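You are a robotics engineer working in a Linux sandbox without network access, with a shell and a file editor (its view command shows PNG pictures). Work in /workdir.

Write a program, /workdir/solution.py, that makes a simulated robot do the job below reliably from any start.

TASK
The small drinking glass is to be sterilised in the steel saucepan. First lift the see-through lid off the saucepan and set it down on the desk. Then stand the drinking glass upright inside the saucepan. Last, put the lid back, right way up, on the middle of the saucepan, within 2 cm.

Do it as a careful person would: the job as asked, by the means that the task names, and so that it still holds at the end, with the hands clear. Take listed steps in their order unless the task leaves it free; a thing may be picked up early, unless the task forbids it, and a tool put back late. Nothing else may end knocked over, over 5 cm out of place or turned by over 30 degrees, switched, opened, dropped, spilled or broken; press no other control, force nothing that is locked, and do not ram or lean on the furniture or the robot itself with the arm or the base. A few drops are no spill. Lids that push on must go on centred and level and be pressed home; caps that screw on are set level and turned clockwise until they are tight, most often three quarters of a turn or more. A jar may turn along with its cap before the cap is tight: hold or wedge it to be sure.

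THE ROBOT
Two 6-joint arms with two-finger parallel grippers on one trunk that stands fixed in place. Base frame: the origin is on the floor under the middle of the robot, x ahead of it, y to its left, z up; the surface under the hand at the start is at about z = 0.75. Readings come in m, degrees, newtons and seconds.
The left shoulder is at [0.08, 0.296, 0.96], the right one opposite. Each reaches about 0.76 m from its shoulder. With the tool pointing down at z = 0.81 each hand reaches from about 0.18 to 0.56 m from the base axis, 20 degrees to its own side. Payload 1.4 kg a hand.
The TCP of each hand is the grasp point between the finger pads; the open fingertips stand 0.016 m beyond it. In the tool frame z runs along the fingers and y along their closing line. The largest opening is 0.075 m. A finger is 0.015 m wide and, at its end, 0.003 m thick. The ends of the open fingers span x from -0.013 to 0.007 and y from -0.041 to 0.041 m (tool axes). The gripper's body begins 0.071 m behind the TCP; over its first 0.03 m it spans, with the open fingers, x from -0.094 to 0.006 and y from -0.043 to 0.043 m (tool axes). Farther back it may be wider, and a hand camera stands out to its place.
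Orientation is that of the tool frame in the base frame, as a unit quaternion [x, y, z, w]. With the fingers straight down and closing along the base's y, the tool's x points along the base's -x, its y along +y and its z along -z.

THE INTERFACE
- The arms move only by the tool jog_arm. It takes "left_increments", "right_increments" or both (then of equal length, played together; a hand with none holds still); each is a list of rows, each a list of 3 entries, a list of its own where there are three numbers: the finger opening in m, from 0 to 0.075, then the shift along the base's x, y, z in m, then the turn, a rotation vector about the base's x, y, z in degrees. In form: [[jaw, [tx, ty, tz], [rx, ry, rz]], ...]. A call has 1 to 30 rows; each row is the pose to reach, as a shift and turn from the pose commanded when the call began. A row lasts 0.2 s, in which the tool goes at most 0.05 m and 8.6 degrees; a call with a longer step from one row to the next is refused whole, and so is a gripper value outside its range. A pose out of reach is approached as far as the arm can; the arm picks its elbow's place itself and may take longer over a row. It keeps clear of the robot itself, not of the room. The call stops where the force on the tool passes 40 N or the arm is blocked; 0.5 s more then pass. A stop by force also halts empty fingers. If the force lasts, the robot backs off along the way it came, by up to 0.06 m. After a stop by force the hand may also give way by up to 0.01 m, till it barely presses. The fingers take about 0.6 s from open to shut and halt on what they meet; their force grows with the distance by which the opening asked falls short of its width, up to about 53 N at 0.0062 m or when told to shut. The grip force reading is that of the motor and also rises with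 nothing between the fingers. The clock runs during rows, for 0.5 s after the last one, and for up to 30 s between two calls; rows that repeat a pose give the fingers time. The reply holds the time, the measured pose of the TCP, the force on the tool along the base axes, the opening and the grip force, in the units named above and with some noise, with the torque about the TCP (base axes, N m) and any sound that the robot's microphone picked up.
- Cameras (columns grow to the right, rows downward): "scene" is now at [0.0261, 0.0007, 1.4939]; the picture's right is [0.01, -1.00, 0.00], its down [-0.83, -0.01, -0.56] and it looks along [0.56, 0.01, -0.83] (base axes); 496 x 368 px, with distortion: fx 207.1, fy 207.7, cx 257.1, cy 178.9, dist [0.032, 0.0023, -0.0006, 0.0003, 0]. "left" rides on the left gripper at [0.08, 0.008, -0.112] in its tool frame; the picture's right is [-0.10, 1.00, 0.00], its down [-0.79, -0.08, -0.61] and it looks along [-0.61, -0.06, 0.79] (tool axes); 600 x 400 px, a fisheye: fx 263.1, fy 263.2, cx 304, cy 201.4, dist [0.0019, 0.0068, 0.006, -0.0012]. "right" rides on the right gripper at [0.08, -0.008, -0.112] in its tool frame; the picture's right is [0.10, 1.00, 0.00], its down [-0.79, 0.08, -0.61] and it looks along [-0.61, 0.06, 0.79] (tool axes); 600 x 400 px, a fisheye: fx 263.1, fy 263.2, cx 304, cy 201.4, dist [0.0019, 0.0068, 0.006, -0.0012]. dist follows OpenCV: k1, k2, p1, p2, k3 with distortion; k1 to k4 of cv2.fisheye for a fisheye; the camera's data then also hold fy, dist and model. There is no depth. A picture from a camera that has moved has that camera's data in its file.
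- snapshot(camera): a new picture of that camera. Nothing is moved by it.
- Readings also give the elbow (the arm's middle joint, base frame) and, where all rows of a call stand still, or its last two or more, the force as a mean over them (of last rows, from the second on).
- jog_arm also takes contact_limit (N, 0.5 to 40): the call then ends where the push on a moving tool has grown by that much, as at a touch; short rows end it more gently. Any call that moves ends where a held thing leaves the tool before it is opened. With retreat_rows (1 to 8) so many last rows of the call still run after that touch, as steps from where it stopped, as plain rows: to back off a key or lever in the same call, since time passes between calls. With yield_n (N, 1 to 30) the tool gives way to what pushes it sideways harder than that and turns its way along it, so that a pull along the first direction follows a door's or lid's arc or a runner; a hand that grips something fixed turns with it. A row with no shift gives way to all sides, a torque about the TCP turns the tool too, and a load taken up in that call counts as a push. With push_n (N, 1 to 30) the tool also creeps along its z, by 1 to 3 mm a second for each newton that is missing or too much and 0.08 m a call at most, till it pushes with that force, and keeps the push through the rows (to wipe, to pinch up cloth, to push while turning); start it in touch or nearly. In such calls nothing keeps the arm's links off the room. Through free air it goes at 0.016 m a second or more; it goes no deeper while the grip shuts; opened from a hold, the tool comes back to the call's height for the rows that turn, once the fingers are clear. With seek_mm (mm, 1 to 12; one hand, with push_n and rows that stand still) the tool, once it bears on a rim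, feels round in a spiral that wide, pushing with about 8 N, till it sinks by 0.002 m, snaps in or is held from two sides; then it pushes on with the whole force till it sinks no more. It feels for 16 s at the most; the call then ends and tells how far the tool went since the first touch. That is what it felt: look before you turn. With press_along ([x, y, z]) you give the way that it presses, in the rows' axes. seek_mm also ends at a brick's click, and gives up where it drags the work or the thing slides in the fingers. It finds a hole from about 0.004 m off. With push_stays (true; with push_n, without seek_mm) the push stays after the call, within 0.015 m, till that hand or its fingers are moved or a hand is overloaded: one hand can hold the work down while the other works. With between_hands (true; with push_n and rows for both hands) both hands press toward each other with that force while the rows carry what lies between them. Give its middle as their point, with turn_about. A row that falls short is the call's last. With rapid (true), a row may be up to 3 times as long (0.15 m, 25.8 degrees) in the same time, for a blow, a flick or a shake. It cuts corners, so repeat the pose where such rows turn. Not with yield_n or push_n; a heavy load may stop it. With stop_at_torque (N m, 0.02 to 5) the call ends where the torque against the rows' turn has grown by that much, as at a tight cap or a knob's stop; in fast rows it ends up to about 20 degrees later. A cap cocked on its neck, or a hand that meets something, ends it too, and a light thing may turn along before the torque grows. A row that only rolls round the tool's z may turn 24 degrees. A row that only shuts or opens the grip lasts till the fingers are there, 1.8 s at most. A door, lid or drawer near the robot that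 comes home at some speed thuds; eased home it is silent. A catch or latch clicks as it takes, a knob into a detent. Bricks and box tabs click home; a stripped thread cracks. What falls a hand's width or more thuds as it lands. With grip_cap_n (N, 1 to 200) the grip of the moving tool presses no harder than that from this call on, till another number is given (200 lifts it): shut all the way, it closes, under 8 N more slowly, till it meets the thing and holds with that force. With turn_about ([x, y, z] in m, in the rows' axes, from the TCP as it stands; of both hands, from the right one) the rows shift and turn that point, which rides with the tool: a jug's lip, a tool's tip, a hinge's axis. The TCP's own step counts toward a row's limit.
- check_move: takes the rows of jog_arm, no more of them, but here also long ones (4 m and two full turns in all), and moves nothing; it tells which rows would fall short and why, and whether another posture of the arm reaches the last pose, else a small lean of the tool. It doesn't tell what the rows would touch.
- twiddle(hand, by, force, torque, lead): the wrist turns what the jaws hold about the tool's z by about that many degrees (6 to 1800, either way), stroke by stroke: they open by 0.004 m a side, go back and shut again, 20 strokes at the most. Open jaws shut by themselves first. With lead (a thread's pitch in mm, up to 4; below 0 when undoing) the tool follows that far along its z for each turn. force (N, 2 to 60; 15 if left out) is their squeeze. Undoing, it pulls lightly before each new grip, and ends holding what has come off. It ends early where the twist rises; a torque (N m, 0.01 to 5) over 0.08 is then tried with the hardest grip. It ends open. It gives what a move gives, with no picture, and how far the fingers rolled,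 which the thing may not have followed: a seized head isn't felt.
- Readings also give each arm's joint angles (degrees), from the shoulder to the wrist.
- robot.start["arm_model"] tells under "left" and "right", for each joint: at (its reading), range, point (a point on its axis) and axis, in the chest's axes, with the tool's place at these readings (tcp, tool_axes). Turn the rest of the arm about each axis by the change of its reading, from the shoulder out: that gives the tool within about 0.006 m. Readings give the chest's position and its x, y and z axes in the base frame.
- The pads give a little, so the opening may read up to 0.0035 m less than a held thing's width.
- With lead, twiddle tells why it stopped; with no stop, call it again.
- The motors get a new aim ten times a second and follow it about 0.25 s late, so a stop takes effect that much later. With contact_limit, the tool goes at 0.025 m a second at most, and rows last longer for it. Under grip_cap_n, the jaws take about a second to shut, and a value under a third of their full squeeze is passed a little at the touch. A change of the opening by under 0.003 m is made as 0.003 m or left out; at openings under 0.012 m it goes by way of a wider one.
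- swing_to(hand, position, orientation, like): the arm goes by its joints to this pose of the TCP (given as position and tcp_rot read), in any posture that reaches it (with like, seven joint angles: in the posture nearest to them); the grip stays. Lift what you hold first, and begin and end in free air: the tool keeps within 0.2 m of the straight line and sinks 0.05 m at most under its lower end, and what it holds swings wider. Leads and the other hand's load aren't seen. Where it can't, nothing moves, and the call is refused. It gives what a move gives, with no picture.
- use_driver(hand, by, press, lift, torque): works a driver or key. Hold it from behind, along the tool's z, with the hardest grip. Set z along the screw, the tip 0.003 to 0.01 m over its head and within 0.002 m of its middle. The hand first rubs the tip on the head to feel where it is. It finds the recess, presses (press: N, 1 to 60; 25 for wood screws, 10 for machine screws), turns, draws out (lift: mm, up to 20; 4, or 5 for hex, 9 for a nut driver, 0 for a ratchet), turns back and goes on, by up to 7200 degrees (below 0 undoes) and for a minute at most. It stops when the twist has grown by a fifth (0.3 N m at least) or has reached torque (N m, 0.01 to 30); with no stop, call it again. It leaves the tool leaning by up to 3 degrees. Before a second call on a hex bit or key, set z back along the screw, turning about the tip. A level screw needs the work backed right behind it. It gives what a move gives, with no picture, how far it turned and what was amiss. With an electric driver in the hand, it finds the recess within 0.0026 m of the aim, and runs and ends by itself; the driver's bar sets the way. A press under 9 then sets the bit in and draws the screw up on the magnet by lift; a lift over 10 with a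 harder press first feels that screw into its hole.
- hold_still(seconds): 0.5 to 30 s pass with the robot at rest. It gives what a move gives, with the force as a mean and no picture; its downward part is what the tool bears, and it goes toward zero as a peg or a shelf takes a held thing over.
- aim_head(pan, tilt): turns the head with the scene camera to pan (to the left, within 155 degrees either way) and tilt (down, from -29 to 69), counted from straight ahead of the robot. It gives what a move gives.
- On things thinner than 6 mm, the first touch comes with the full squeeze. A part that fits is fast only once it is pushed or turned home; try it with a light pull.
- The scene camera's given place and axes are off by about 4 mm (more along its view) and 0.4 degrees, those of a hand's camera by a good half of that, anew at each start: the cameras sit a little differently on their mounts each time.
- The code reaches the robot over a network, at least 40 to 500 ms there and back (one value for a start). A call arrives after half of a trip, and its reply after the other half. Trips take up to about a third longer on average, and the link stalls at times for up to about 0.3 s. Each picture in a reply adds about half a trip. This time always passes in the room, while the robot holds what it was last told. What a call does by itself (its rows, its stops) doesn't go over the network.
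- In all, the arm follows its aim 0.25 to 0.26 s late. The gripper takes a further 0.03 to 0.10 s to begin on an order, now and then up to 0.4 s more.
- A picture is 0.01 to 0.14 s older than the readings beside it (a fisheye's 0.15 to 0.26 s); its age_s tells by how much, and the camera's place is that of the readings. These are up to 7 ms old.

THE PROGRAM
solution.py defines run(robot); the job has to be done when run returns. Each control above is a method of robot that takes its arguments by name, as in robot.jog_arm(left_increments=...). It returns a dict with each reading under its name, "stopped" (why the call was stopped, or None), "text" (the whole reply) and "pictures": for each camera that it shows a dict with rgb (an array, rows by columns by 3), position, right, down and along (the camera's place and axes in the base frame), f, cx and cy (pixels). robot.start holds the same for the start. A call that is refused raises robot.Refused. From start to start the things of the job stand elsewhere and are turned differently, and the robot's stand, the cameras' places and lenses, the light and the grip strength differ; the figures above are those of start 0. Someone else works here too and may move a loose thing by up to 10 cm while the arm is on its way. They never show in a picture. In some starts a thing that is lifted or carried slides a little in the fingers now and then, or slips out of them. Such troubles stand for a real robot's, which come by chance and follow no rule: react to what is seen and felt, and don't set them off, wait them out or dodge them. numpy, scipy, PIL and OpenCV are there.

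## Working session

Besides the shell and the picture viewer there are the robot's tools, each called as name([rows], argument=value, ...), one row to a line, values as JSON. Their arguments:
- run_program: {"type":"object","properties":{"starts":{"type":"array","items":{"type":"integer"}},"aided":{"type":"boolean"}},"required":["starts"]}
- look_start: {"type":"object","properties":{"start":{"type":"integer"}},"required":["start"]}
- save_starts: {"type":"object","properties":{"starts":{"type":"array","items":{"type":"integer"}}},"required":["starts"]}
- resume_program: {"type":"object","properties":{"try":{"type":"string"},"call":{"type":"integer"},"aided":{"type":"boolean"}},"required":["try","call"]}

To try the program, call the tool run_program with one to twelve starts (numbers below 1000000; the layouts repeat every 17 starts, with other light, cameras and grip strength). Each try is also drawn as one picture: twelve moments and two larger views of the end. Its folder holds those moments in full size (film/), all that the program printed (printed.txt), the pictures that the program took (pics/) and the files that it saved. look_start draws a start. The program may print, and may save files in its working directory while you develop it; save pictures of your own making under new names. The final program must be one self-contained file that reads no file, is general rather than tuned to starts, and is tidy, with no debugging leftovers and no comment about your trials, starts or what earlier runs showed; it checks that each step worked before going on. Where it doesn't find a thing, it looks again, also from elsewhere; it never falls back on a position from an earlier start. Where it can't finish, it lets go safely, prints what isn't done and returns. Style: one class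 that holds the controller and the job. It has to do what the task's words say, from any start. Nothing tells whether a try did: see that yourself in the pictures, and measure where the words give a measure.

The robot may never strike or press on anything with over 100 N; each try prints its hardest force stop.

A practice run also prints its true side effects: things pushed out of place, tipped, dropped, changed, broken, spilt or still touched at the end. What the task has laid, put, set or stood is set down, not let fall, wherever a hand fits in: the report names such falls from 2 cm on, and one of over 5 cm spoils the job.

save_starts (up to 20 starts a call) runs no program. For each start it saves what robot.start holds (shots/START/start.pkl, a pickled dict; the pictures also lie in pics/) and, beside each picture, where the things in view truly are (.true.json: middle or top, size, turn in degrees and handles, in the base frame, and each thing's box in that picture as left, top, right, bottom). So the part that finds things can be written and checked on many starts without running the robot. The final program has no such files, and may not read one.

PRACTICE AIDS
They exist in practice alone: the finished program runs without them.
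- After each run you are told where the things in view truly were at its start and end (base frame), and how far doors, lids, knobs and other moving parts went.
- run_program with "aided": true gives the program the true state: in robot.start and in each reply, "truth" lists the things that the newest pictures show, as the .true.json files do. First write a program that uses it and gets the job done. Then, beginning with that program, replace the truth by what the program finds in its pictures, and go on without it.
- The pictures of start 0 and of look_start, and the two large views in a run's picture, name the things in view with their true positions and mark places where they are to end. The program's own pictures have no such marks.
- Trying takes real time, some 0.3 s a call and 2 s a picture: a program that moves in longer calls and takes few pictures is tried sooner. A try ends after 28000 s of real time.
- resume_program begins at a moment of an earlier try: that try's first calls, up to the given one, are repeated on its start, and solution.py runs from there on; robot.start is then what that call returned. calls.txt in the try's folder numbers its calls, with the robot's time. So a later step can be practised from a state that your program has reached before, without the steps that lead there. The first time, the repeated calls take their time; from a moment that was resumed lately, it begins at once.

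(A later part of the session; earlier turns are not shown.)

run_program(starts=[11,1,2,3,4,5,7,8,12,14,15,16], aided=true)

```text
start 11: the program ran to its end; ended at 183 s after 97 calls; force stops 0; side effects: none; picture: runs/011_start11/film.png
truly, at the start (base frame, m): saucepan lid middle [0.669, 0.02, 0.865], turned 137.0 degrees; repair desk top [0.722, 0.05, 0.75], turned -90.0 degrees; small glass middle [0.359, -0.164, 0.786], turned -148.0 degrees; saucepan middle [0.608, 0.076, 0.799], turned 137.0 degrees
truly, at the end (base frame, m): saucepan lid middle [0.67, 0.02, 0.866], turned 136.0 degrees; repair desk top [0.722, 0.05, 0.75], turned -90.0 degrees; small glass middle [0.673, 0.017, 0.791], turned -115.0 degrees; saucepan middle [0.608, 0.076, 0.799], turned 137.0 degrees
truly, parts that move: lid latch turns from 0 (shut) to 60 (open) degrees: -0 at the start, -0 to -0 on the way, -0 at the end; cook lever slides from 0 (shut) to 12 (open) mm: -0 at the start, -0 to -0 on the way, -0 at the end; rice cooker lid turns from 0 (shut) to 93 (open) degrees: -0 at the start, -0 to -0 on the way, -0 at the end
Done: the glass stands in the saucepan and the lid is back on.

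start 1: the program ran to its end; ended at 174 s after 103 calls; force stops 0; side effects: none; picture: runs/011_start1/film.png
truly, at the start (base frame, m): saucepan lid middle [0.512, 0.025, 0.865], turned -92.0 degrees; small glass middle [0.345, -0.14, 0.786], turned -126.0 degrees; saucepan top [0.512, 0.025, 0.755], turned -92.0 degrees; saucepan middle [0.509, -0.058, 0.799], turned -92.0 degrees; microfibre cloth middle [0.596, -0.38, 0.772], its own corners [[0.626, -0.292, 0.753], [0.708, -0.46, 0.757], [0.566, -0.461, 0.759], [0.538, -0.3, 0.753]], 38% lying open
truly, at the end (base frame, m): saucepan lid middle [0.511, 0.025, 0.865], turned -93.0 degrees; repair desk top [0.622, 0.1, 0.75], turned -90.0 degrees; small glass middle [0.517, 0.024, 0.791], turned -100.0 degrees; saucepan top [0.512, 0.025, 0.755], turned -92.0 degrees; saucepan middle [0.509, -0.058, 0.799], turned -92.0 degrees; microfibre cloth middle [0.596, -0.38, 0.772], its own corners [[0.626, -0.292, 0.753], [0.708, -0.46, 0.757], [0.566, -0.461, 0.759], [0.538, -0.3, 0.753]], 38% lying open
truly, parts that move: lid latch turns from 0 (shut) to 60 (open) degrees: -0 at the start, -0 to -0 on the way, -0 at the end; cook lever slides from 0 (shut) to 12 (open) mm: -0 at the start, -0 to -0 on the way, -0 at the end
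Done: the glass stands in the saucepan and the lid is back on.

start 2: the program ran to its end; ended at 197 s after 107 calls; force stops 0; side effects: none; picture: runs/011_start2/film.png
truly, at the start (base frame, m): saucepan lid middle [0.41, 0.146, 0.865], turned 2.0 degrees; repair desk top [0.622, 0.1, 0.75], turned -90.0 degrees; small glass middle [0.407, -0.082, 0.786], turned 46.0 degrees; saucepan top [0.41, 0.146, 0.755], turned 2.0 degrees; saucepan middle [0.493, 0.15, 0.799], turned 2.0 degrees
truly, at the end (base frame, m): saucepan lid middle [0.385, 0.409, 0.779], turned 45.0 degrees; repair desk top [0.622, 0.1, 0.75], turned -90.0 degrees; small glass middle [0.407, -0.082, 0.786], turned 46.0 degrees; saucepan top [0.41, 0.146, 0.755], turned 3.0 degrees; saucepan middle [0.493, 0.15, 0.799], turned 3.0 degrees; power bank middle [0.516, 0.629, 0.762], turned -85.0 degrees; click pen middle [0.622, 0.53, 0.758], turned -104.0 degrees; microfibre cloth middle [0.596, -0.38, 0.772], its own corners [[0.626, -0.292, 0.753], [0.708, -0.46, 0.757], [0.566, -0.461, 0.759], [0.538, -0.3, 0.753]], 38% lying open
truly, parts that move: power bank button slides from 0 (shut) to 1 (open) mm: -0 at the start, -0 to -0 on the way, -0 at the end; pen button slides from 0 (shut) to 5 (open) mm: -0 at the start, -0 to -0 on the way, -0 at the end
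Setback: the left camera does not find the lid.
Setback: the left camera does not find the lid.
Setback: the left camera does not find the lid.
Setback: the left camera does not find the lid.
Setback: the left camera does not find the lid.
Setback: the left camera does not find the lid.
Setback: the left camera does not find the lid.
Setback: the left camera does not find the lid.
Setback: the left camera does not find the lid.
Setback: the left camera does not find the lid.
Setback: the left camera does not find the lid.
Setback: the left camera does not find the lid.
Setback: the left camera does not find the lid.
Setback: the left camera does not find the lid.
Setback: the left camera does not find the lid.
Not done.

start 3: the program ran to its end; ended at 190 s after 107 calls; force stops 0; side effects: none; picture: runs/011_start3/film.png
truly, at the start (base frame, m): saucepan lid middle [0.528, 0.174, 0.865], turned -142.0 degrees; repair desk top [0.622, 0.1, 0.75], turned -90.0 degrees; small glass middle [0.265, -0.179, 0.786], turned 110.0 degrees; saucepan top [0.528, 0.174, 0.755], turned -142.0 degrees; saucepan middle [0.463, 0.122, 0.799], turned -142.0 degrees; power bank middle [0.516, 0.63, 0.762], turned -85.0 degrees
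truly, at the end (base frame, m): saucepan lid middle [0.529, 0.175, 0.866], turned -151.0 degrees; repair desk top [0.622, 0.1, 0.75], turned -90.0 degrees; small glass middle [0.54, 0.171, 0.791], turned 163.0 degrees; saucepan top [0.528, 0.174, 0.755], turned -142.0 degrees; saucepan middle [0.463, 0.123, 0.799], turned -142.0 degrees
truly, parts that move: lid latch turns from 0 (shut) to 60 (open) degrees: -0 at the start, -0 to -0 on the way, -0 at the end; cook lever slides from 0 (shut) to 12 (open) mm: -0 at the start, -0 to -0 on the way, -0 at the end; power bank button slides from 0 (shut) to 1 (open) mm: -0 at the start, -0 to -0 on the way, -0 at the end
Setback: the lid is 8 cm from where it was seen.
Done: the glass stands in the saucepan and the lid is back on.

start 4: the program ran to its end; ended at 229 s after 104 calls; force stops 0; side effects: none; picture: runs/011_start4/film.png
truly, at the start (base frame, m): saucepan lid middle [0.564, 0.11, 0.865], turned 136.0 degrees; repair desk top [0.672, 0.1, 0.75], turned -90.0 degrees; small glass middle [0.272, -0.077, 0.786], turned 69.0 degrees; saucepan top [0.564, 0.11, 0.755], turned 136.0 degrees; saucepan middle [0.504, 0.168, 0.799], turned 136.0 degrees
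truly, at the end (base frame, m): saucepan lid middle [0.563, 0.111, 0.865], turned 129.0 degrees; repair desk top [0.672, 0.1, 0.75], turned -90.0 degrees; small glass middle [0.57, 0.108, 0.791], turned 108.0 degrees; saucepan top [0.564, 0.11, 0.755], turned 136.0 degrees; saucepan middle [0.504, 0.168, 0.799], turned 136.0 degrees
truly, parts that move: lid latch turns from 0 (shut) to 60 (open) degrees: -0 at the start, -0 to -0 on the way, -0 at the end; cook lever slides from 0 (shut) to 12 (open) mm: -0 at the start, -0 to -0 on the way, -0 at the end
Setback: the lid is 6 cm from where it was seen.
Done: the glass stands in the saucepan and the lid is back on.

start 5: the program ran to its end; ended at 183 s after 104 calls; force stops 0; side effects: none; picture: runs/011_start5/film.png
truly, at the start (base frame, m): saucepan lid middle [0.609, 0.135, 0.865], turned -84.0 degrees; repair desk top [0.672, 0.1, 0.75], turned -90.0 degrees; small glass middle [0.42, -0.023, 0.786], turned 123.0 degrees; saucepan top [0.609, 0.135, 0.755], turned -84.0 degrees; saucepan middle [0.617, 0.052, 0.799], turned -84.0 degrees
truly, at the end (base frame, m): saucepan lid middle [0.609, 0.133, 0.866], turned -85.0 degrees; repair desk top [0.672, 0.1, 0.75], turned -90.0 degrees; small glass middle [0.628, 0.129, 0.791], turned 148.0 degrees; saucepan top [0.609, 0.135, 0.755], turned -84.0 degrees; saucepan middle [0.617, 0.052, 0.799], turned -84.0 degrees
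truly, parts that move: lid latch turns from 0 (shut) to 60 (open) degrees: -0 at the start, -0 to -0 on the way, -0 at the end; cook lever slides from 0 (shut) to 12 (open) mm: -0 at the start, -0 to -0 on the way, -0 at the end
Done: the glass stands in the saucepan and the lid is back on.

start 7: the program ran to its end; ended at 203 s after 109 calls; force stops 0; side effects: none; picture: runs/011_start7/film.png
truly, at the start (base frame, m): saucepan lid middle [0.41, 0.062, 0.865], turned 112.0 degrees; repair desk top [0.622, 0.1, 0.75], turned -90.0 degrees; small glass middle [0.28, -0.12, 0.786], turned 151.0 degrees; saucepan top [0.41, 0.062, 0.755], turned 111.0 degrees; saucepan middle [0.379, 0.139, 0.799], turned 111.0 degrees; microfibre cloth middle [0.596, -0.38, 0.772], its own corners [[0.626, -0.292, 0.753], [0.708, -0.46, 0.757], [0.566, -0.46, 0.759], [0.538, -0.3, 0.753]], 38% lying open
truly, at the end (base frame, m): saucepan lid middle [0.41, 0.06, 0.865], turned 126.0 degrees; repair desk top [0.622, 0.1, 0.75], turned -90.0 degrees; small glass middle [0.416, 0.059, 0.791], turned 176.0 degrees; saucepan top [0.41, 0.061, 0.755], turned 111.0 degrees; saucepan middle [0.379, 0.139, 0.799], turned 111.0 degrees; microfibre cloth middle [0.596, -0.38, 0.772], its own corners [[0.626, -0.292, 0.753], [0.708, -0.46, 0.757], [0.566, -0.46, 0.759], [0.538, -0.3, 0.753]], 38% lying open
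truly, parts that move: lid latch turns from 0 (shut) to 60 (open) degrees: -0 at the start, -0 to -0 on the way, -0 at the end
  !! 72 stopped in row 9 (left hand): the held thing left the tool; the commanded pose is now the measured one []
Setback: the lid has left the fingers.
Done: the glass stands in the saucepan and the lid is back on.

start 8: the program ran to its end; ended at 241 s after 110 calls; force stops 0; side effects: none; picture: runs/011_start8/film.png
truly, at the start (base frame, m): saucepan lid middle [0.535, 0.19, 0.865], turned 96.0 degrees; small glass middle [0.508, -0.112, 0.786], turned 144.0 degrees; saucepan top [0.535, 0.19, 0.755], turned 96.0 degrees; saucepan middle [0.526, 0.273, 0.799], turned 96.0 degrees
truly, at the end (base frame, m): saucepan lid middle [0.538, 0.19, 0.865], turned 111.0 degrees; repair desk top [0.672, 0.15, 0.75], turned -90.0 degrees; small glass middle [0.558, 0.188, 0.791], turned 167.0 degrees; saucepan top [0.539, 0.19, 0.755], turned 93.0 degrees; saucepan middle [0.535, 0.274, 0.799], turned 93.0 degrees
truly, parts that move: lid latch turns from 0 (shut) to 60 (open) degrees: -0 at the start, -0 to -0 on the way, -0 at the end; cook lever slides from 0 (shut) to 12 (open) mm: -0 at the start, -0 to -0 on the way, -0 at the end; power bank button slides from 0 (shut) to 1 (open) mm: -0 at the start, -0 to -0 on the way, -0 at the end
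Setback: the lid is 9 cm from where it was seen.
Done: the glass stands in the saucepan and the lid is back on.

start 12: the program ran to its end; ended at 477 s after 247 calls; force stops 0; side effects: none; picture: runs/011_start12/film.png
truly, at the start (base frame, m): saucepan lid middle [0.587, -0.06, 0.865], turned 80.0 degrees; repair desk top [0.672, 0.05, 0.75], turned -90.0 degrees; small glass middle [0.418, -0.169, 0.786], turned -145.0 degrees; saucepan top [0.587, -0.06, 0.755], turned 80.0 degrees; saucepan middle [0.601, 0.022, 0.799], turned 80.0 degrees
truly, at the end (base frame, m): saucepan lid middle [0.388, -0.411, 0.779], turned 36.0 degrees; repair desk top [0.672, 0.05, 0.75], turned -90.0 degrees; small glass middle [0.418, -0.169, 0.786], turned -145.0 degrees; saucepan top [0.587, -0.061, 0.755], turned 81.0 degrees; saucepan middle [0.601, 0.022, 0.799], turned 81.0 degrees; tiny screw middle [0.649, -0.29, 0.752], turned -15.0 degrees; lid latch middle [0.863, -0.159, 0.922], turned to -0.0 degrees (shut 0.0, open 60.0); tiny screw middle [0.752, -0.315, 0.752], turned -80.0 degrees; cook lever middle [0.948, -0.034, 0.828], slid to -0.0 (shut 0.0, open 0.012); microfibre cloth middle [0.646, -0.43, 0.772], its own corners [[0.676, -0.342, 0.753], [0.758, -0.51, 0.757], [0.616, -0.511, 0.759], [0.588, -0.35, 0.753]], 38% lying open; steel nut socket middle [0.856, -0.35, 0.756], turned -70.0 degrees; rice cooker middle [0.999, -0.158, 0.843], turned -86.0 degrees; rice cooker lid middle [0.995, -0.15, 0.947], turned to -0.0 degrees (shut 0.0, open 93.0)
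truly, parts that move: lid latch turns from 0 (shut) to 60 (open) degrees: -0 at the start, -0 to -0 on the way, -0 at the end; rice cooker lid turns from 0 (shut) to 93 (open) degrees: -0 at the start, -0 to -0 on the way, -0 at the end; cook lever slides from 0 (shut) to 12 (open) mm: -0 at the start, -0 to -0 on the way, -0 at the end
Setback: the fingers have missed the lid.
Setback: the fingers have missed the lid.
Setback: the fingers have missed the lid.
Setback: the fingers have missed the lid.
Setback: the fingers have missed the lid.
Setback: the fingers have missed the lid.
Setback: the fingers have missed the lid.
Setback: the fingers have missed the lid.
Setback: the fingers have missed the lid.
Setback: the fingers have missed the lid.
Setback: the fingers have missed the lid.
Setback: the fingers have missed the lid.
Setback: the fingers have missed the lid.
Setback: the fingers have missed the lid.
Setback: the fingers have missed the lid.
Not done.

start 14: the program ran to its end; ended at 190 s after 97 calls; force stops 0; side effects: none; picture: runs/011_start14/film.png
truly, at the start (base frame, m): saucepan lid middle [0.515, 0.215, 0.865], turned -40.0 degrees; small glass middle [0.406, -0.169, 0.786], turned 160.0 degrees; saucepan top [0.515, 0.215, 0.755], turned -40.0 degrees; saucepan middle [0.579, 0.161, 0.799], turned -40.0 degrees
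truly, at the end (base frame, m): saucepan lid middle [0.516, 0.214, 0.866], turned -40.0 degrees; repair desk top [0.672, 0.15, 0.75], turned -90.0 degrees; small glass middle [0.535, 0.211, 0.791], turned -158.0 degrees; saucepan top [0.515, 0.214, 0.755], turned -40.0 degrees; saucepan middle [0.579, 0.161, 0.799], turned -40.0 degrees
truly, parts that move: lid latch turns from 0 (shut) to 60 (open) degrees: -0 at the start, -0 to -0 on the way, -0 at the end; cook lever slides from 0 (shut) to 12 (open) mm: -0 at the start, -0 to -0 on the way, -0 at the end
Done: the glass stands in the saucepan and the lid is back on.

start 15: the program ran to its end; ended at 188 s after 109 calls; force stops 0; side effects: none; picture: runs/011_start15/film.png
truly, at the start (base frame, m): saucepan lid middle [0.497, 0.11, 0.865], turned 154.0 degrees; small glass middle [0.44, -0.166, 0.786], turned 81.0 degrees; saucepan top [0.497, 0.11, 0.755], turned 154.0 degrees; saucepan middle [0.422, 0.147, 0.799], turned 154.0 degrees
truly, at the end (base frame, m): saucepan lid middle [0.498, 0.111, 0.866], turned 145.0 degrees; small glass middle [0.509, 0.123, 0.791], turned 105.0 degrees; saucepan top [0.497, 0.11, 0.755], turned 154.0 degrees; saucepan middle [0.422, 0.147, 0.799], turned 154.0 degrees; microfibre cloth middle [0.596, -0.33, 0.772], its own corners [[0.626, -0.242, 0.753], [0.708, -0.41, 0.757], [0.566, -0.411, 0.759], [0.538, -0.25, 0.753]], 38% lying open
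truly, parts that move: lid latch turns from 0 (shut) to 60 (open) degrees: -0 at the start, -0 to -0 on the way, -0 at the end; power bank button slides from 0 (shut) to 1 (open) mm: -0 at the start, -0 to -0 on the way, -0 at the end; cook lever slides from 0 (shut) to 12 (open) mm: -0 at the start, -0 to -0 on the way, -0 at the end
Setback: the lid is 6 cm from where it was seen.
Done: the glass stands in the saucepan and the lid is back on.

start 16: the program ran to its end; ended at 219 s after 101 calls; force stops 0; side effects: none; picture: runs/011_start16/film.png
truly, at the start (base frame, m): saucepan lid middle [0.498, 0.04, 0.865], turned -172.0 degrees; repair desk top [0.672, 0.05, 0.75], turned -90.0 degrees; small glass middle [0.453, -0.27, 0.786], turned -49.0 degrees; saucepan top [0.498, 0.04, 0.755], turned -172.0 degrees; saucepan middle [0.416, 0.028, 0.799], turned -172.0 degrees
truly, at the end (base frame, m): saucepan lid middle [0.499, 0.04, 0.866], turned -172.0 degrees; repair desk top [0.672, 0.05, 0.75], turned -90.0 degrees; small glass middle [0.505, 0.045, 0.791], turned -15.0 degrees; saucepan top [0.498, 0.04, 0.755], turned -172.0 degrees; saucepan middle [0.416, 0.027, 0.799], turned -172.0 degrees
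truly, parts that move: lid latch turns from 0 (shut) to 60 (open) degrees: -0 at the start, -0 to -0 on the way, -0 at the end; power bank button slides from 0 (shut) to 1 (open) mm: -0 at the start, -0 to -0 on the way, -0 at the end
Done: the glass stands in the saucepan and the lid is back on.
```

```bash
cd /workdir && wc -l dev/core.py dev/tail.py && cat dev/core.py | sed -n 1,420p
```

```text
  751 dev/core.py
   60 dev/tail.py
  811 total
"""Stand a small drinking glass in a lidded saucepan and put the lid back on.

The head camera finds the things roughly.  The arms' readings are some degrees
off, so every grasp and every set-down is guided by the hand's own camera, which
fits the known round rims of lid, saucepan and glass as circles in space.
Lengths are in metres, in the robot's base frame unless said otherwise.
"""
from types import SimpleNamespace as Record

import cv2
import numpy as np
from scipy.spatial.transform import Rotation

HANDS = ("left", "right")
UP = np.array([0.0, 0.0, 1.0])
DESK_Z = 0.75

# A rim is a circle with a tube round it, and shows as an outline or as a bright line.
# height: of the rim over the thing's foot.  grip: of the grasp point over the rim.
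# hover: how far back from and above the grasp point the hand's camera sees the thing well.
LID = Record(name="lid", radius=0.087, tube=0.003, line=False, height=0.014,
             grip=0.039, width=0.040, squeeze=200, weight=3.3, hover=(0.06, 0.07))
GLASS = Record(name="glass", radius=0.0278, tube=0.0, line=True, height=0.071,
               grip=-0.011, width=0.056, squeeze=30, weight=1.1, hover=(0.05, 0.11))
PAN = Record(name="saucepan", radius=0.088, tube=0.001, line=False, height=0.096)
PAN_FLOOR = 0.005        # over the desk
PAN_BORE = 0.079         # inner radius
LID_SEAT = 0.004         # the seated lid's rim over the saucepan's
HANDLE_REACH = 0.255     # from the saucepan's middle

OPEN = 0.075
EYE = np.array([0.08, 0.0, -0.112])   # the hand camera's place in the tool frame
TRAVEL_Z = 0.95
NEAR = (0.018, 0.04)     # back from and above a grasp point
LEANS = range(15, 61, 5)
SWINGS = np.arange(-48, 49, 8)
HEAD_AIMS = ((0, 55), (-22, 60), (22, 60), (0, 44))
ROUNDS = 16
FRICTION = np.radians([0.15, 0.6, 0.35, 0.33, 0.1, 0.1])   # by how much each joint trails its command
GIVE = np.radians([0.7, 0.7, 0.65, 5.0, 4.5, 4.5])         # of each joint, for each N m of load
LEAST_BEND = np.radians(20.0)                              # of the elbow


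def unit(vectors):
    return vectors / np.linalg.norm(vectors, axis=-1, keepdims=True)


def at_height(point, z):
    return np.array([point[0], point[1], z])


def apart(a, b):
    """Level distance between points."""
    return np.linalg.norm(np.asarray(a)[..., :2] - np.asarray(b)[..., :2], axis=-1)


def angle(a, b):
    return np.degrees(np.arccos(np.clip(a @ b, -1.0, 1.0)))


def turn_between(a, b):
    return Rotation.align_vectors([b], [a])[0]


def tool_turn(heading, lean):
    """Tool whose fingers point down, lean toward the heading and close level."""
    heading, lean = np.broadcast_arrays(heading, lean)
    return Rotation.from_euler("ZY", np.stack([heading, 180.0 - lean], -1), degrees=True)


def stand_off(point, turn, back, up):
    """A place above the point and drawn back from it in the plane between the fingers."""
    return point - back * unit(np.cross(turn.apply([0.0, 1.0, 0.0]), UP)) + up * UP


def plane_axes(normal):
    first = unit(np.cross(normal, [0.0, 1.0, 0.01]))
    return first, np.cross(normal, first)


def circle(centre, normal, radius, count=96):
    first, second = plane_axes(normal)
    around = np.linspace(0.0, 2 * np.pi, count, endpoint=False)[:, None]
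    return centre + radius * (np.cos(around) * first + np.sin(around) * second)


def level_grid(centre, half_size, step):
    ticks = np.arange(-round(half_size / step), round(half_size / step) + 1) * step
    x, y = np.meshgrid(ticks, ticks)
    return centre + np.stack([x, y, np.zeros_like(x)], -1)


def make_arm(model, chest):
    joints = [index for index, axis in enumerate(model["axis"]) if any(axis)]
    pivots, limits = np.array(model["point"])[joints] + chest, np.radians(model["range"])[joints]
    limits[2, 0] = LEAST_BEND
    return Record(base=pivots[0], pivots=pivots, axes=unit(np.array(model["axis"])[joints]), limits=limits,
                  at=np.radians(model["at"])[joints], tcp=np.array(model["tcp"]) + chest,
                  turn=Rotation.from_matrix(np.array(model["tool_axes"]).T))


def tool_poses(arm, angles):
    """The tool's places and turns for rows of joint angles, and their rates of change with each joint."""
    turned, shifted, pivots, axes = Rotation.identity(len(angles)), 0.0, [], []
    for pivot, axis, change in zip(arm.pivots, arm.axes, (angles - arm.at).T):
        pivots.append(turned.apply(pivot) + shifted)
        axes.append(turned.apply(axis))
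        turned = turned * Rotation.from_rotvec(np.outer(change, axis))
        shifted = pivots[-1] - turned.apply(pivot)
    positions = turned.apply(arm.tcp) + shifted
    rates = np.concatenate([np.cross(axes, positions - np.array(pivots)), axes], 2).transpose(1, 0, 2)
    return positions, turned * arm.turn, rates


def joint_angles(arm, positions, turns):
    """The joint angles that come nearest to each pose, and by how far they miss it."""
    weights = np.array([1.0, 1.0, 1.0, 0.2, 0.2, 0.2])
    angles = np.tile(arm.at, (len(positions), 1))
    for _ in range(25):
        reached, facing, rates = tool_poses(arm, angles)
        miss, rates = weights * np.hstack([positions - reached, (turns * facing.inv()).as_rotvec()]), weights * rates
        damping = (1e-4 + 0.05 * np.linalg.norm(miss, axis=1))[:, None, None] * np.eye(6)
        for _ in range(2):
            change = np.linalg.solve(rates @ rates.transpose(0, 2, 1) + damping, rates @ miss[..., None])[..., 0]
            rates[(angles <= arm.limits[:, 0]) & (change < 0) | (angles >= arm.limits[:, 1]) & (change > 0)] = 0.0
        angles = np.clip(angles + change / np.maximum(1.0, np.abs(change).max(1, keepdims=True) / 0.3), *arm.limits.T)
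    return angles, np.linalg.norm(miss, axis=1)


def finger_points(opening, side):
    """Outline of one wedge-shaped finger in the tool frame."""
    z = np.arange(0.016, -0.075, -0.005)
    stations = [-0.07, -0.05, -0.04, -0.026, 0.0, 0.016]
    front = np.interp(z, [-0.07, 0.016], [0.011, 0.007])
    back = np.interp(z, stations, [-0.09, -0.09, -0.065, -0.044, -0.019, -0.004])
    thick = np.interp(z, stations, [0.024, 0.024, 0.019, 0.014, 0.007, 0.003])
    return np.concatenate([np.stack([x, side * (opening / 2 + y), z], -1)
                           for x in (front, back) for y in (0 * thick, thick)])


def hand_points(opening):
    """Outline of fingers, gripper body and hand camera in the tool frame."""
    body = [[x, y, z] for x in (-0.094, 0.006) for y in (-0.045, 0.0, 0.045) for z in (-0.071, -0.1)]
    stalk = [[x, 0.0, -0.118] for x in (0.0, 0.02, 0.04, 0.06)]
    camera = [[x, y, z] for x in (0.07, 0.1) for y in (-0.022, 0.0, 0.022) for z in (-0.105, -0.135)]
    return np.concatenate([finger_points(opening, 1), finger_points(opening, -1), body, stalk, camera])


def clearance(points, obstacles):
    """Least distance of each set of points from upright tubes (x, y, inner radius, outer radius, top)."""
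    least = np.full(points.shape[:-2], 1.0)
    for x, y, inner, outer, top in obstacles:
        radius = apart(points, (x, y))
        beside, above = np.maximum(inner - radius, radius - outer), points[..., 2] - top
        outside = np.hypot(np.maximum(beside, 0.0), np.maximum(above, 0.0))
        least = np.minimum(least, (outside + np.minimum(np.maximum(beside, above), 0.0)).min(-1))
    return least


def make_view(picture):
    """A picture with its camera, its whiteness and a mask of the pixels to trust."""
    rgb = np.asarray(picture["rgb"], np.float32)
    view = Record(
        position=np.array(picture["position"], float),
        turn=Rotation.from_matrix(np.array([picture["right"], picture["down"], picture["along"]]).T),
        focal=np.array([picture["f"], picture.get("fy", picture["f"])]),
        centre=np.array([picture["cx"], picture["cy"]]),
        dist=np.concatenate([picture.get("dist", []), np.zeros(5)]),
        fisheye=picture.get("model") == "fisheye",
        white=np.log(cv2.GaussianBlur(rgb.min(2), (0, 0), 0.7) + 15.0),
        usable=np.zeros(rgb.shape[:2], np.float32))
    soft = cv2.GaussianBlur(rgb, (0, 0), 1.0)
    view.brown = (soft[..., 0] - soft[..., 2]) / (soft.sum(2) + 15.0)
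    view.usable[3:-3, 3:-3] = 1.0
    if view.fisheye:
        rows, columns = np.indices(view.usable.shape)
        view.usable[np.hypot(columns - view.centre[0], rows - view.centre[1]) > 1.07 * view.focal[0]] = 0.0
    return view


def project(view, points):
    local = (np.asarray(points) - view.position) @ view.turn.as_matrix()
    k = view.dist
    if view.fisheye:
        radius = np.hypot(local[..., 0], local[..., 1]) + 1e-12
        theta = np.arctan2(radius, local[..., 2])
        bent = theta * np.polyval([k[3], k[2], k[1], k[0], 1.0], np.minimum(theta, 1.5) ** 2)
        return local[..., :2] * (bent / radius)[..., None] * view.focal + view.centre
    depth = np.maximum(local[..., 2], 1e-3)
    x, y = local[..., 0] / depth, local[..., 1] / depth
    square = x * x + y * y
    gain = np.polyval([k[4], k[1], k[0], 1.0], square)
    flat = np.stack([x * gain + 2 * k[2] * x * y + k[3] * (square + 2 * x * x),
                     y * gain + 2 * k[3] * x * y + k[2] * (square + 2 * y * y)], -1)
    return np.clip(flat, -9.0, 9.0) * view.focal + view.centre


def sample(image, pixels):
    """Values of an image at an array of pixel places; zero outside it."""
    places = np.atleast_2d(pixels[..., 0]).astype(np.float32), np.atleast_2d(pixels[..., 1]).astype(np.float32)
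    return cv2.remap(image, *places, cv2.INTER_LINEAR).reshape(pixels.shape[:-1])


def hide(view, points, margin=5):
    """Distrust the part of the picture that the hull of these points covers."""
    hull = cv2.convexHull(project(view, points).round().astype(np.int32))
    cv2.fillConvexPoly(view.usable, hull, 0.0)
    cv2.polylines(view.usable, [hull], True, 0.0, 2 * margin)


def rim_candidates(view, thing, guess, reach, heights, count):
    """Likely centres of a level rim: the picture is laid on level planes and matched with a ring."""
    step = 0.0015 if thing.line else 0.003
    radius = thing.radius + thing.tube
    kernel = level_grid(np.zeros(3), radius + 6 * step, step)
    span = np.linalg.norm(kernel, axis=-1) + 1e-9

    def ring(middle):
        weights = np.maximum(0.0, 1.0 - np.abs(span - middle) / (1.5 * step))
        return weights / weights.sum()

    lines = np.clip((view.white - cv2.GaussianBlur(view.white, (0, 0), 2.5)) / 0.1, 0.0, 1.0)
    lines = cv2.GaussianBlur(lines * view.usable, (0, 0), 0.8)
    found = []
    for height in heights:
        grid = level_grid(guess + height * UP, reach + radius + 6 * step, step)
        pixels = project(view, grid)
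        if thing.line:
            score = cv2.filter2D(sample(lines, pixels), -1, ring(radius) - ring(radius + 4 * step))
        else:
            flat = cv2.GaussianBlur(sample(view.white, pixels), (0, 0), 0.8)
            slopes = [cv2.Sobel(flat, cv2.CV_32F, 1 - axis, axis) / 8 for axis in (0, 1)]
            weight = cv2.erode(sample(view.usable, pixels), np.ones((3, 3))) / (np.hypot(*slopes) + 0.05)
            score = -sum(cv2.filter2D(slopes[axis] * weight, -1, ring(radius) * kernel[..., axis] / span)
                         for axis in (0, 1))
        score[apart(grid, guess) > reach] = -1.0
        for _ in range(count if len(heights) == 1 else 3):
            best = np.unravel_index(score.argmax(), score.shape)
            found.append((score[best], grid[best]))
            score[apart(grid, grid[best]) < 0.012] = -1.0
    return [centre for _, centre in sorted(found, key=lambda item: -item[0])[:count]]


def fit_rim(view, thing, centre, normal=UP, spans=(8, 5, 3, 2), tilt=0.08):
    """Fit a rim's place and normal to the picture; tilt is how far the normal may well be off.

    support is the share of the rim's visible part that the picture bears out.
    """
    expected = normal
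    slack = np.array([0.03, 0.03, 0.03, tilt, tilt])
    for span in spans:
        points = circle(centre, normal, thing.radius)
        along = np.roll(points, -1, 0) - np.roll(points, 1, 0)
        outward = unit(np.cross(along, points - view.position))
        outward *= np.sign(np.sum(outward * (points - centre)))
        points = points + thing.tube * outward
        pixels = project(view, points)
        across = project(view, points + 0.001 * outward) - pixels
        tangent = unit(np.roll(pixels, -1, 0) - np.roll(pixels, 1, 0) + 1e-9)
        across = unit(across - tangent * np.sum(across * tangent, 1, keepdims=True) + 1e-12)

        offsets = np.arange(-span - 3, span + 3.01, 0.25)
        probes = pixels[:, None] + offsets[:, None] * across[:, None]
        profile = np.mean([sample(view.white, probes + k * tangent[:, None]) for k in (-1, 0, 1)], 0)
        if thing.line:
            response = profile[:, 12:-12] - (profile[:, 4:-20] + profile[:, 20:-4]) / 2
        else:
            response = (profile[:, 6:-18] + profile[:, 9:-15] - profile[:, 15:-9] - profile[:, 18:-6]) / 2
        response *= sample(view.usable, probes[:, 12:-12]) > 0.99
        shift, strength = offsets[12:-12][response.argmax(1)], response.max(1)
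        visible = sample(view.usable, pixels) > 0.99
        matched = visible & (strength > 0.05) & (np.abs(shift) < span)

        hinges = np.array(plane_axes(normal))
        rates = np.stack([np.sum((project(view, points + 1e-4 * axis) - pixels) * across, 1) / 1e-4
                          for axis in np.eye(3)], 1)
        rates = np.column_stack([rates, np.cross(points - centre, rates) @ hinges.T])
        prior = np.concatenate([np.zeros(3), hinges @ np.cross(normal, expected)])
        change = np.zeros(5)
        for scale in (span, span / 2, span / 3, 0.7, 0.7):
            weight = matched * np.minimum(strength / 0.2, 1.0) / (1 + ((shift - rates @ change) / scale) ** 2) ** 2
            change = np.linalg.solve(rates.T @ (rates * weight[:, None]) + np.diag(slack ** -2),
                                     rates.T @ (weight * shift) + prior / slack ** 2)
        centre = centre + change[:3]
        normal = Rotation.from_rotvec(change[3:] @ hinges).apply(normal)
    agree = matched & (np.abs(shift - rates @ change) < 1.0)
    return Record(centre=centre, normal=normal, share=agree.mean(), support=agree.sum() / max(visible.sum(), 1))


def looks_into(eye, rim):
    """Whether a rim shows as a ring from there, rather than edge on."""
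    return unit(eye - rim.centre) @ rim.normal > 0.14


def find_rim(view, thing, guess, reach, rise=0.024, support=0.5):
    """The best rim within reach of the guess and within rise of its height, or None."""
    starts = [guess] + rim_candidates(view, thing, guess, reach, np.arange(-rise, rise + 1e-4, 0.006), 8)
    fits = [fit_rim(view, thing, start) for start in starts]
    fits = [fit for fit in fits if fit.support > support and fit.share > 0.25 and looks_into(view.position, fit)
            and apart(fit.centre, guess) < reach + 0.01 and abs(fit.centre[2] - guess[2]) < rise + 0.01]
    return max(fits, key=lambda fit: fit.share * fit.support, default=None)


class GlassIntoSaucepan:
    """Controller and job.  A step that finds something amiss raises RuntimeError;
    the robot then draws back, looks again and goes on from what it sees."""

    def __init__(self, robot):
        self.robot = robot
        self.state = dict(robot.start)
        chest = np.array(self.state["chest position"])
        self.arms = {hand: make_arm(self.state["arm_model"][hand], chest) for hand in HANDS}
        self.trim = {hand: Rotation.identity() for hand in HANDS}   # read turn = true turn * trim
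        self.lag = {hand: np.zeros(6) for hand in HANDS}            # of the joints, beyond what is foreseen
        self.aim = {hand: self.reading(hand) for hand in HANDS}     # the pose commanded
        self.opening = {hand: OPEN for hand in HANDS}
        self.held = None
        self.pan = self.handle = self.lid = self.glass = self.desk = None
        self.glass_in = self.lid_back = False
        self.stance_in_use, self.failed_stances = None, []

    # ----- moving -----

    def send(self, control, **arguments):
        reply = getattr(self.robot, control)(**arguments)
        self.state.update(reply)
        return reply

    def reading(self, hand):
        return np.array(self.state[hand + "_position"]), Rotation.from_quat(self.state[hand + "_tcp_rot"])

    def pose(self, hand):
        position, turn = self.reading(hand)
        return position, turn * self.trim[hand].inv()

    def jog(self, hand, positions, turns, **options):
        """Command a row of poses."""
        shifts, spins = positions - self.aim[hand][0], (turns * self.aim[hand][1].inv()).as_rotvec(degrees=True)
        rows = [[self.opening[hand], shift, spin] for shift, spin in zip(shifts.tolist(), spins.tolist())]
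        reply = self.send("jog_arm", **{hand + "_increments": rows + rows[-1:]}, **options)
        cut_short = reply["stopped"] or "out of reach" in reply["text"]
        self.aim[hand] = self.reading(hand) if cut_short else (positions[-1], turns[-1])
        if self.holds(hand) and not self.is_gripping(hand, self.held.thing):
            raise RuntimeError(f"the {self.held.thing.name} has left the fingers")
        if reply["stopped"]:
            raise RuntimeError(f"the {hand} arm was stopped: {reply['stopped']}")

    def holds(self, hand):
        return self.held is not None and self.held.hand == hand

    def glide(self, hand, position, turn, speed, borne=False):
        """Go along a straight line, each joint's command ahead by its friction and its sag under the load.

        Returns the angles by which the joints fall short in the end.
        """
        arm, (start, facing) = self.arms[hand], self.pose(hand)
        shift, spin = position - start, (turn * facing.inv()).as_rotvec()
        count = np.clip(np.ceil(1.5 * max(np.linalg.norm(shift) / (0.2 * speed), np.linalg.norm(spin) / 0.09)), 2, 29)
        shares = (1 - np.cos(np.linspace(0.0, np.pi, int(count) + 1)))[:, None] / 2
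        path, _ = joint_angles(arm, start + shares * shift, Rotation.from_rotvec(shares * spin) * facing * self.trim[hand])
        ways = np.clip(np.diff(path, axis=0) / np.diff(shares, axis=0) / np.radians(0.15), -1.0, 1.0)
        weight = self.held.thing.weight if self.holds(hand) and not borne else 0.0
        lead = FRICTION * ways + GIVE * weight * tool_poses(arm, path[1:])[2][..., 2] + self.lag[hand]
        self.jog(hand, *tool_poses(arm, np.clip(path[1:] + lead, *arm.limits.T))[:2])
        reached, facing = self.reading(hand)
        return path[-1] - joint_angles(arm, reached[None], facing)[0][0]

    def move(self, hand, position, turn, speed=0.15, within=0.015):
        """Go to a pose through free air, and learn the joints' lag till the hand is that close to it."""
        for _ in range(5):
            short = self.glide(hand, position, turn, speed)
            reached, facing = self.pose(hand)
            miss = np.linalg.norm(position - reached)
            arrived = miss < within and (turn * facing.inv()).magnitude() < 0.012 + 2 * within
            self.lag[hand] = np.clip(self.lag[hand] + (0.25 if arrived else 0.6) * short, -0.04, 0.04)
            if arrived:
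                return
        if miss > within + 0.01:
            raise RuntimeError(f"the {hand} hand stays {100 * miss:.0f} cm short of its place")

    def set_fingers(self, hand, opening, squeeze=200):
        self.opening[hand] = opening
        position, turn = self.aim[hand]
        self.jog(hand, np.array([position] * 5), Rotation.concatenate([turn] * 5), grip_cap_n=squeeze)

    def is_gripping(self, hand, thing):
        return abs(self.state[hand + "_gripper_width"] - thing.width) < 0.25 * thing.width

    def rise(self, hand):
        """Bring a hand straight up out of the work, and then to travel height."""
        position, turn = self.pose(hand)
        lift = min(0.05, TRAVEL_Z - 0.03 - position[2])
        if lift > 0.01:
            self.move(hand, stand_off(position, turn, 0.1 * lift, lift), turn, speed=0.06)
        if lift > -0.02:
            self.move(hand, at_height(stand_off(position, turn, 0.035, 0.0), TRAVEL_Z), turn, speed=0.1)

    def park(self, hand):
        """Take an empty hand out of the head camera's view of the desk."""
        side = np.sign(self.arms[hand].base[1])
        place = at_height(self.arms[hand].base + [0.23, 0.08 * side, 0.0], DESK_Z + 0.35)
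        if np.linalg.norm(self.pose(hand)[0] - place) > 0.02:
            self.rise(hand)
            self.opening[hand] = OPEN
            self.move(hand, place, tool_turn(18.0 * side, 45.0))

    # ----- planning -----

    def bearing(self, hand, point):
        way = point - self.arms[hand].base
        return np.degrees(np.arctan2(way[1], way[0]))

    def obstacles(self, lid=True, glass=True):
        tubes = [(*self.pan[:2], PAN_BORE, 0.09, DESK_Z + 0.097)]
        tubes += [(*(self.pan + reach * self.handle)[:2], -1.0, 0.015, DESK_Z + 0.1)
                  for reach in np.linspace(0.1, HANDLE_REACH, 12)]
        if lid and self.lid is not None:
            tubes += [(*self.lid[:2], -1.0, 0.09, self.lid[2] + 0.015), (*self.lid[:2], -1.0, 0.02, self.lid[2] + 0.045)]
        if glass and self.glass is not None:
            tubes.append((*self.glass[:2], -1.0, 0.03, self.glass[2]))
```

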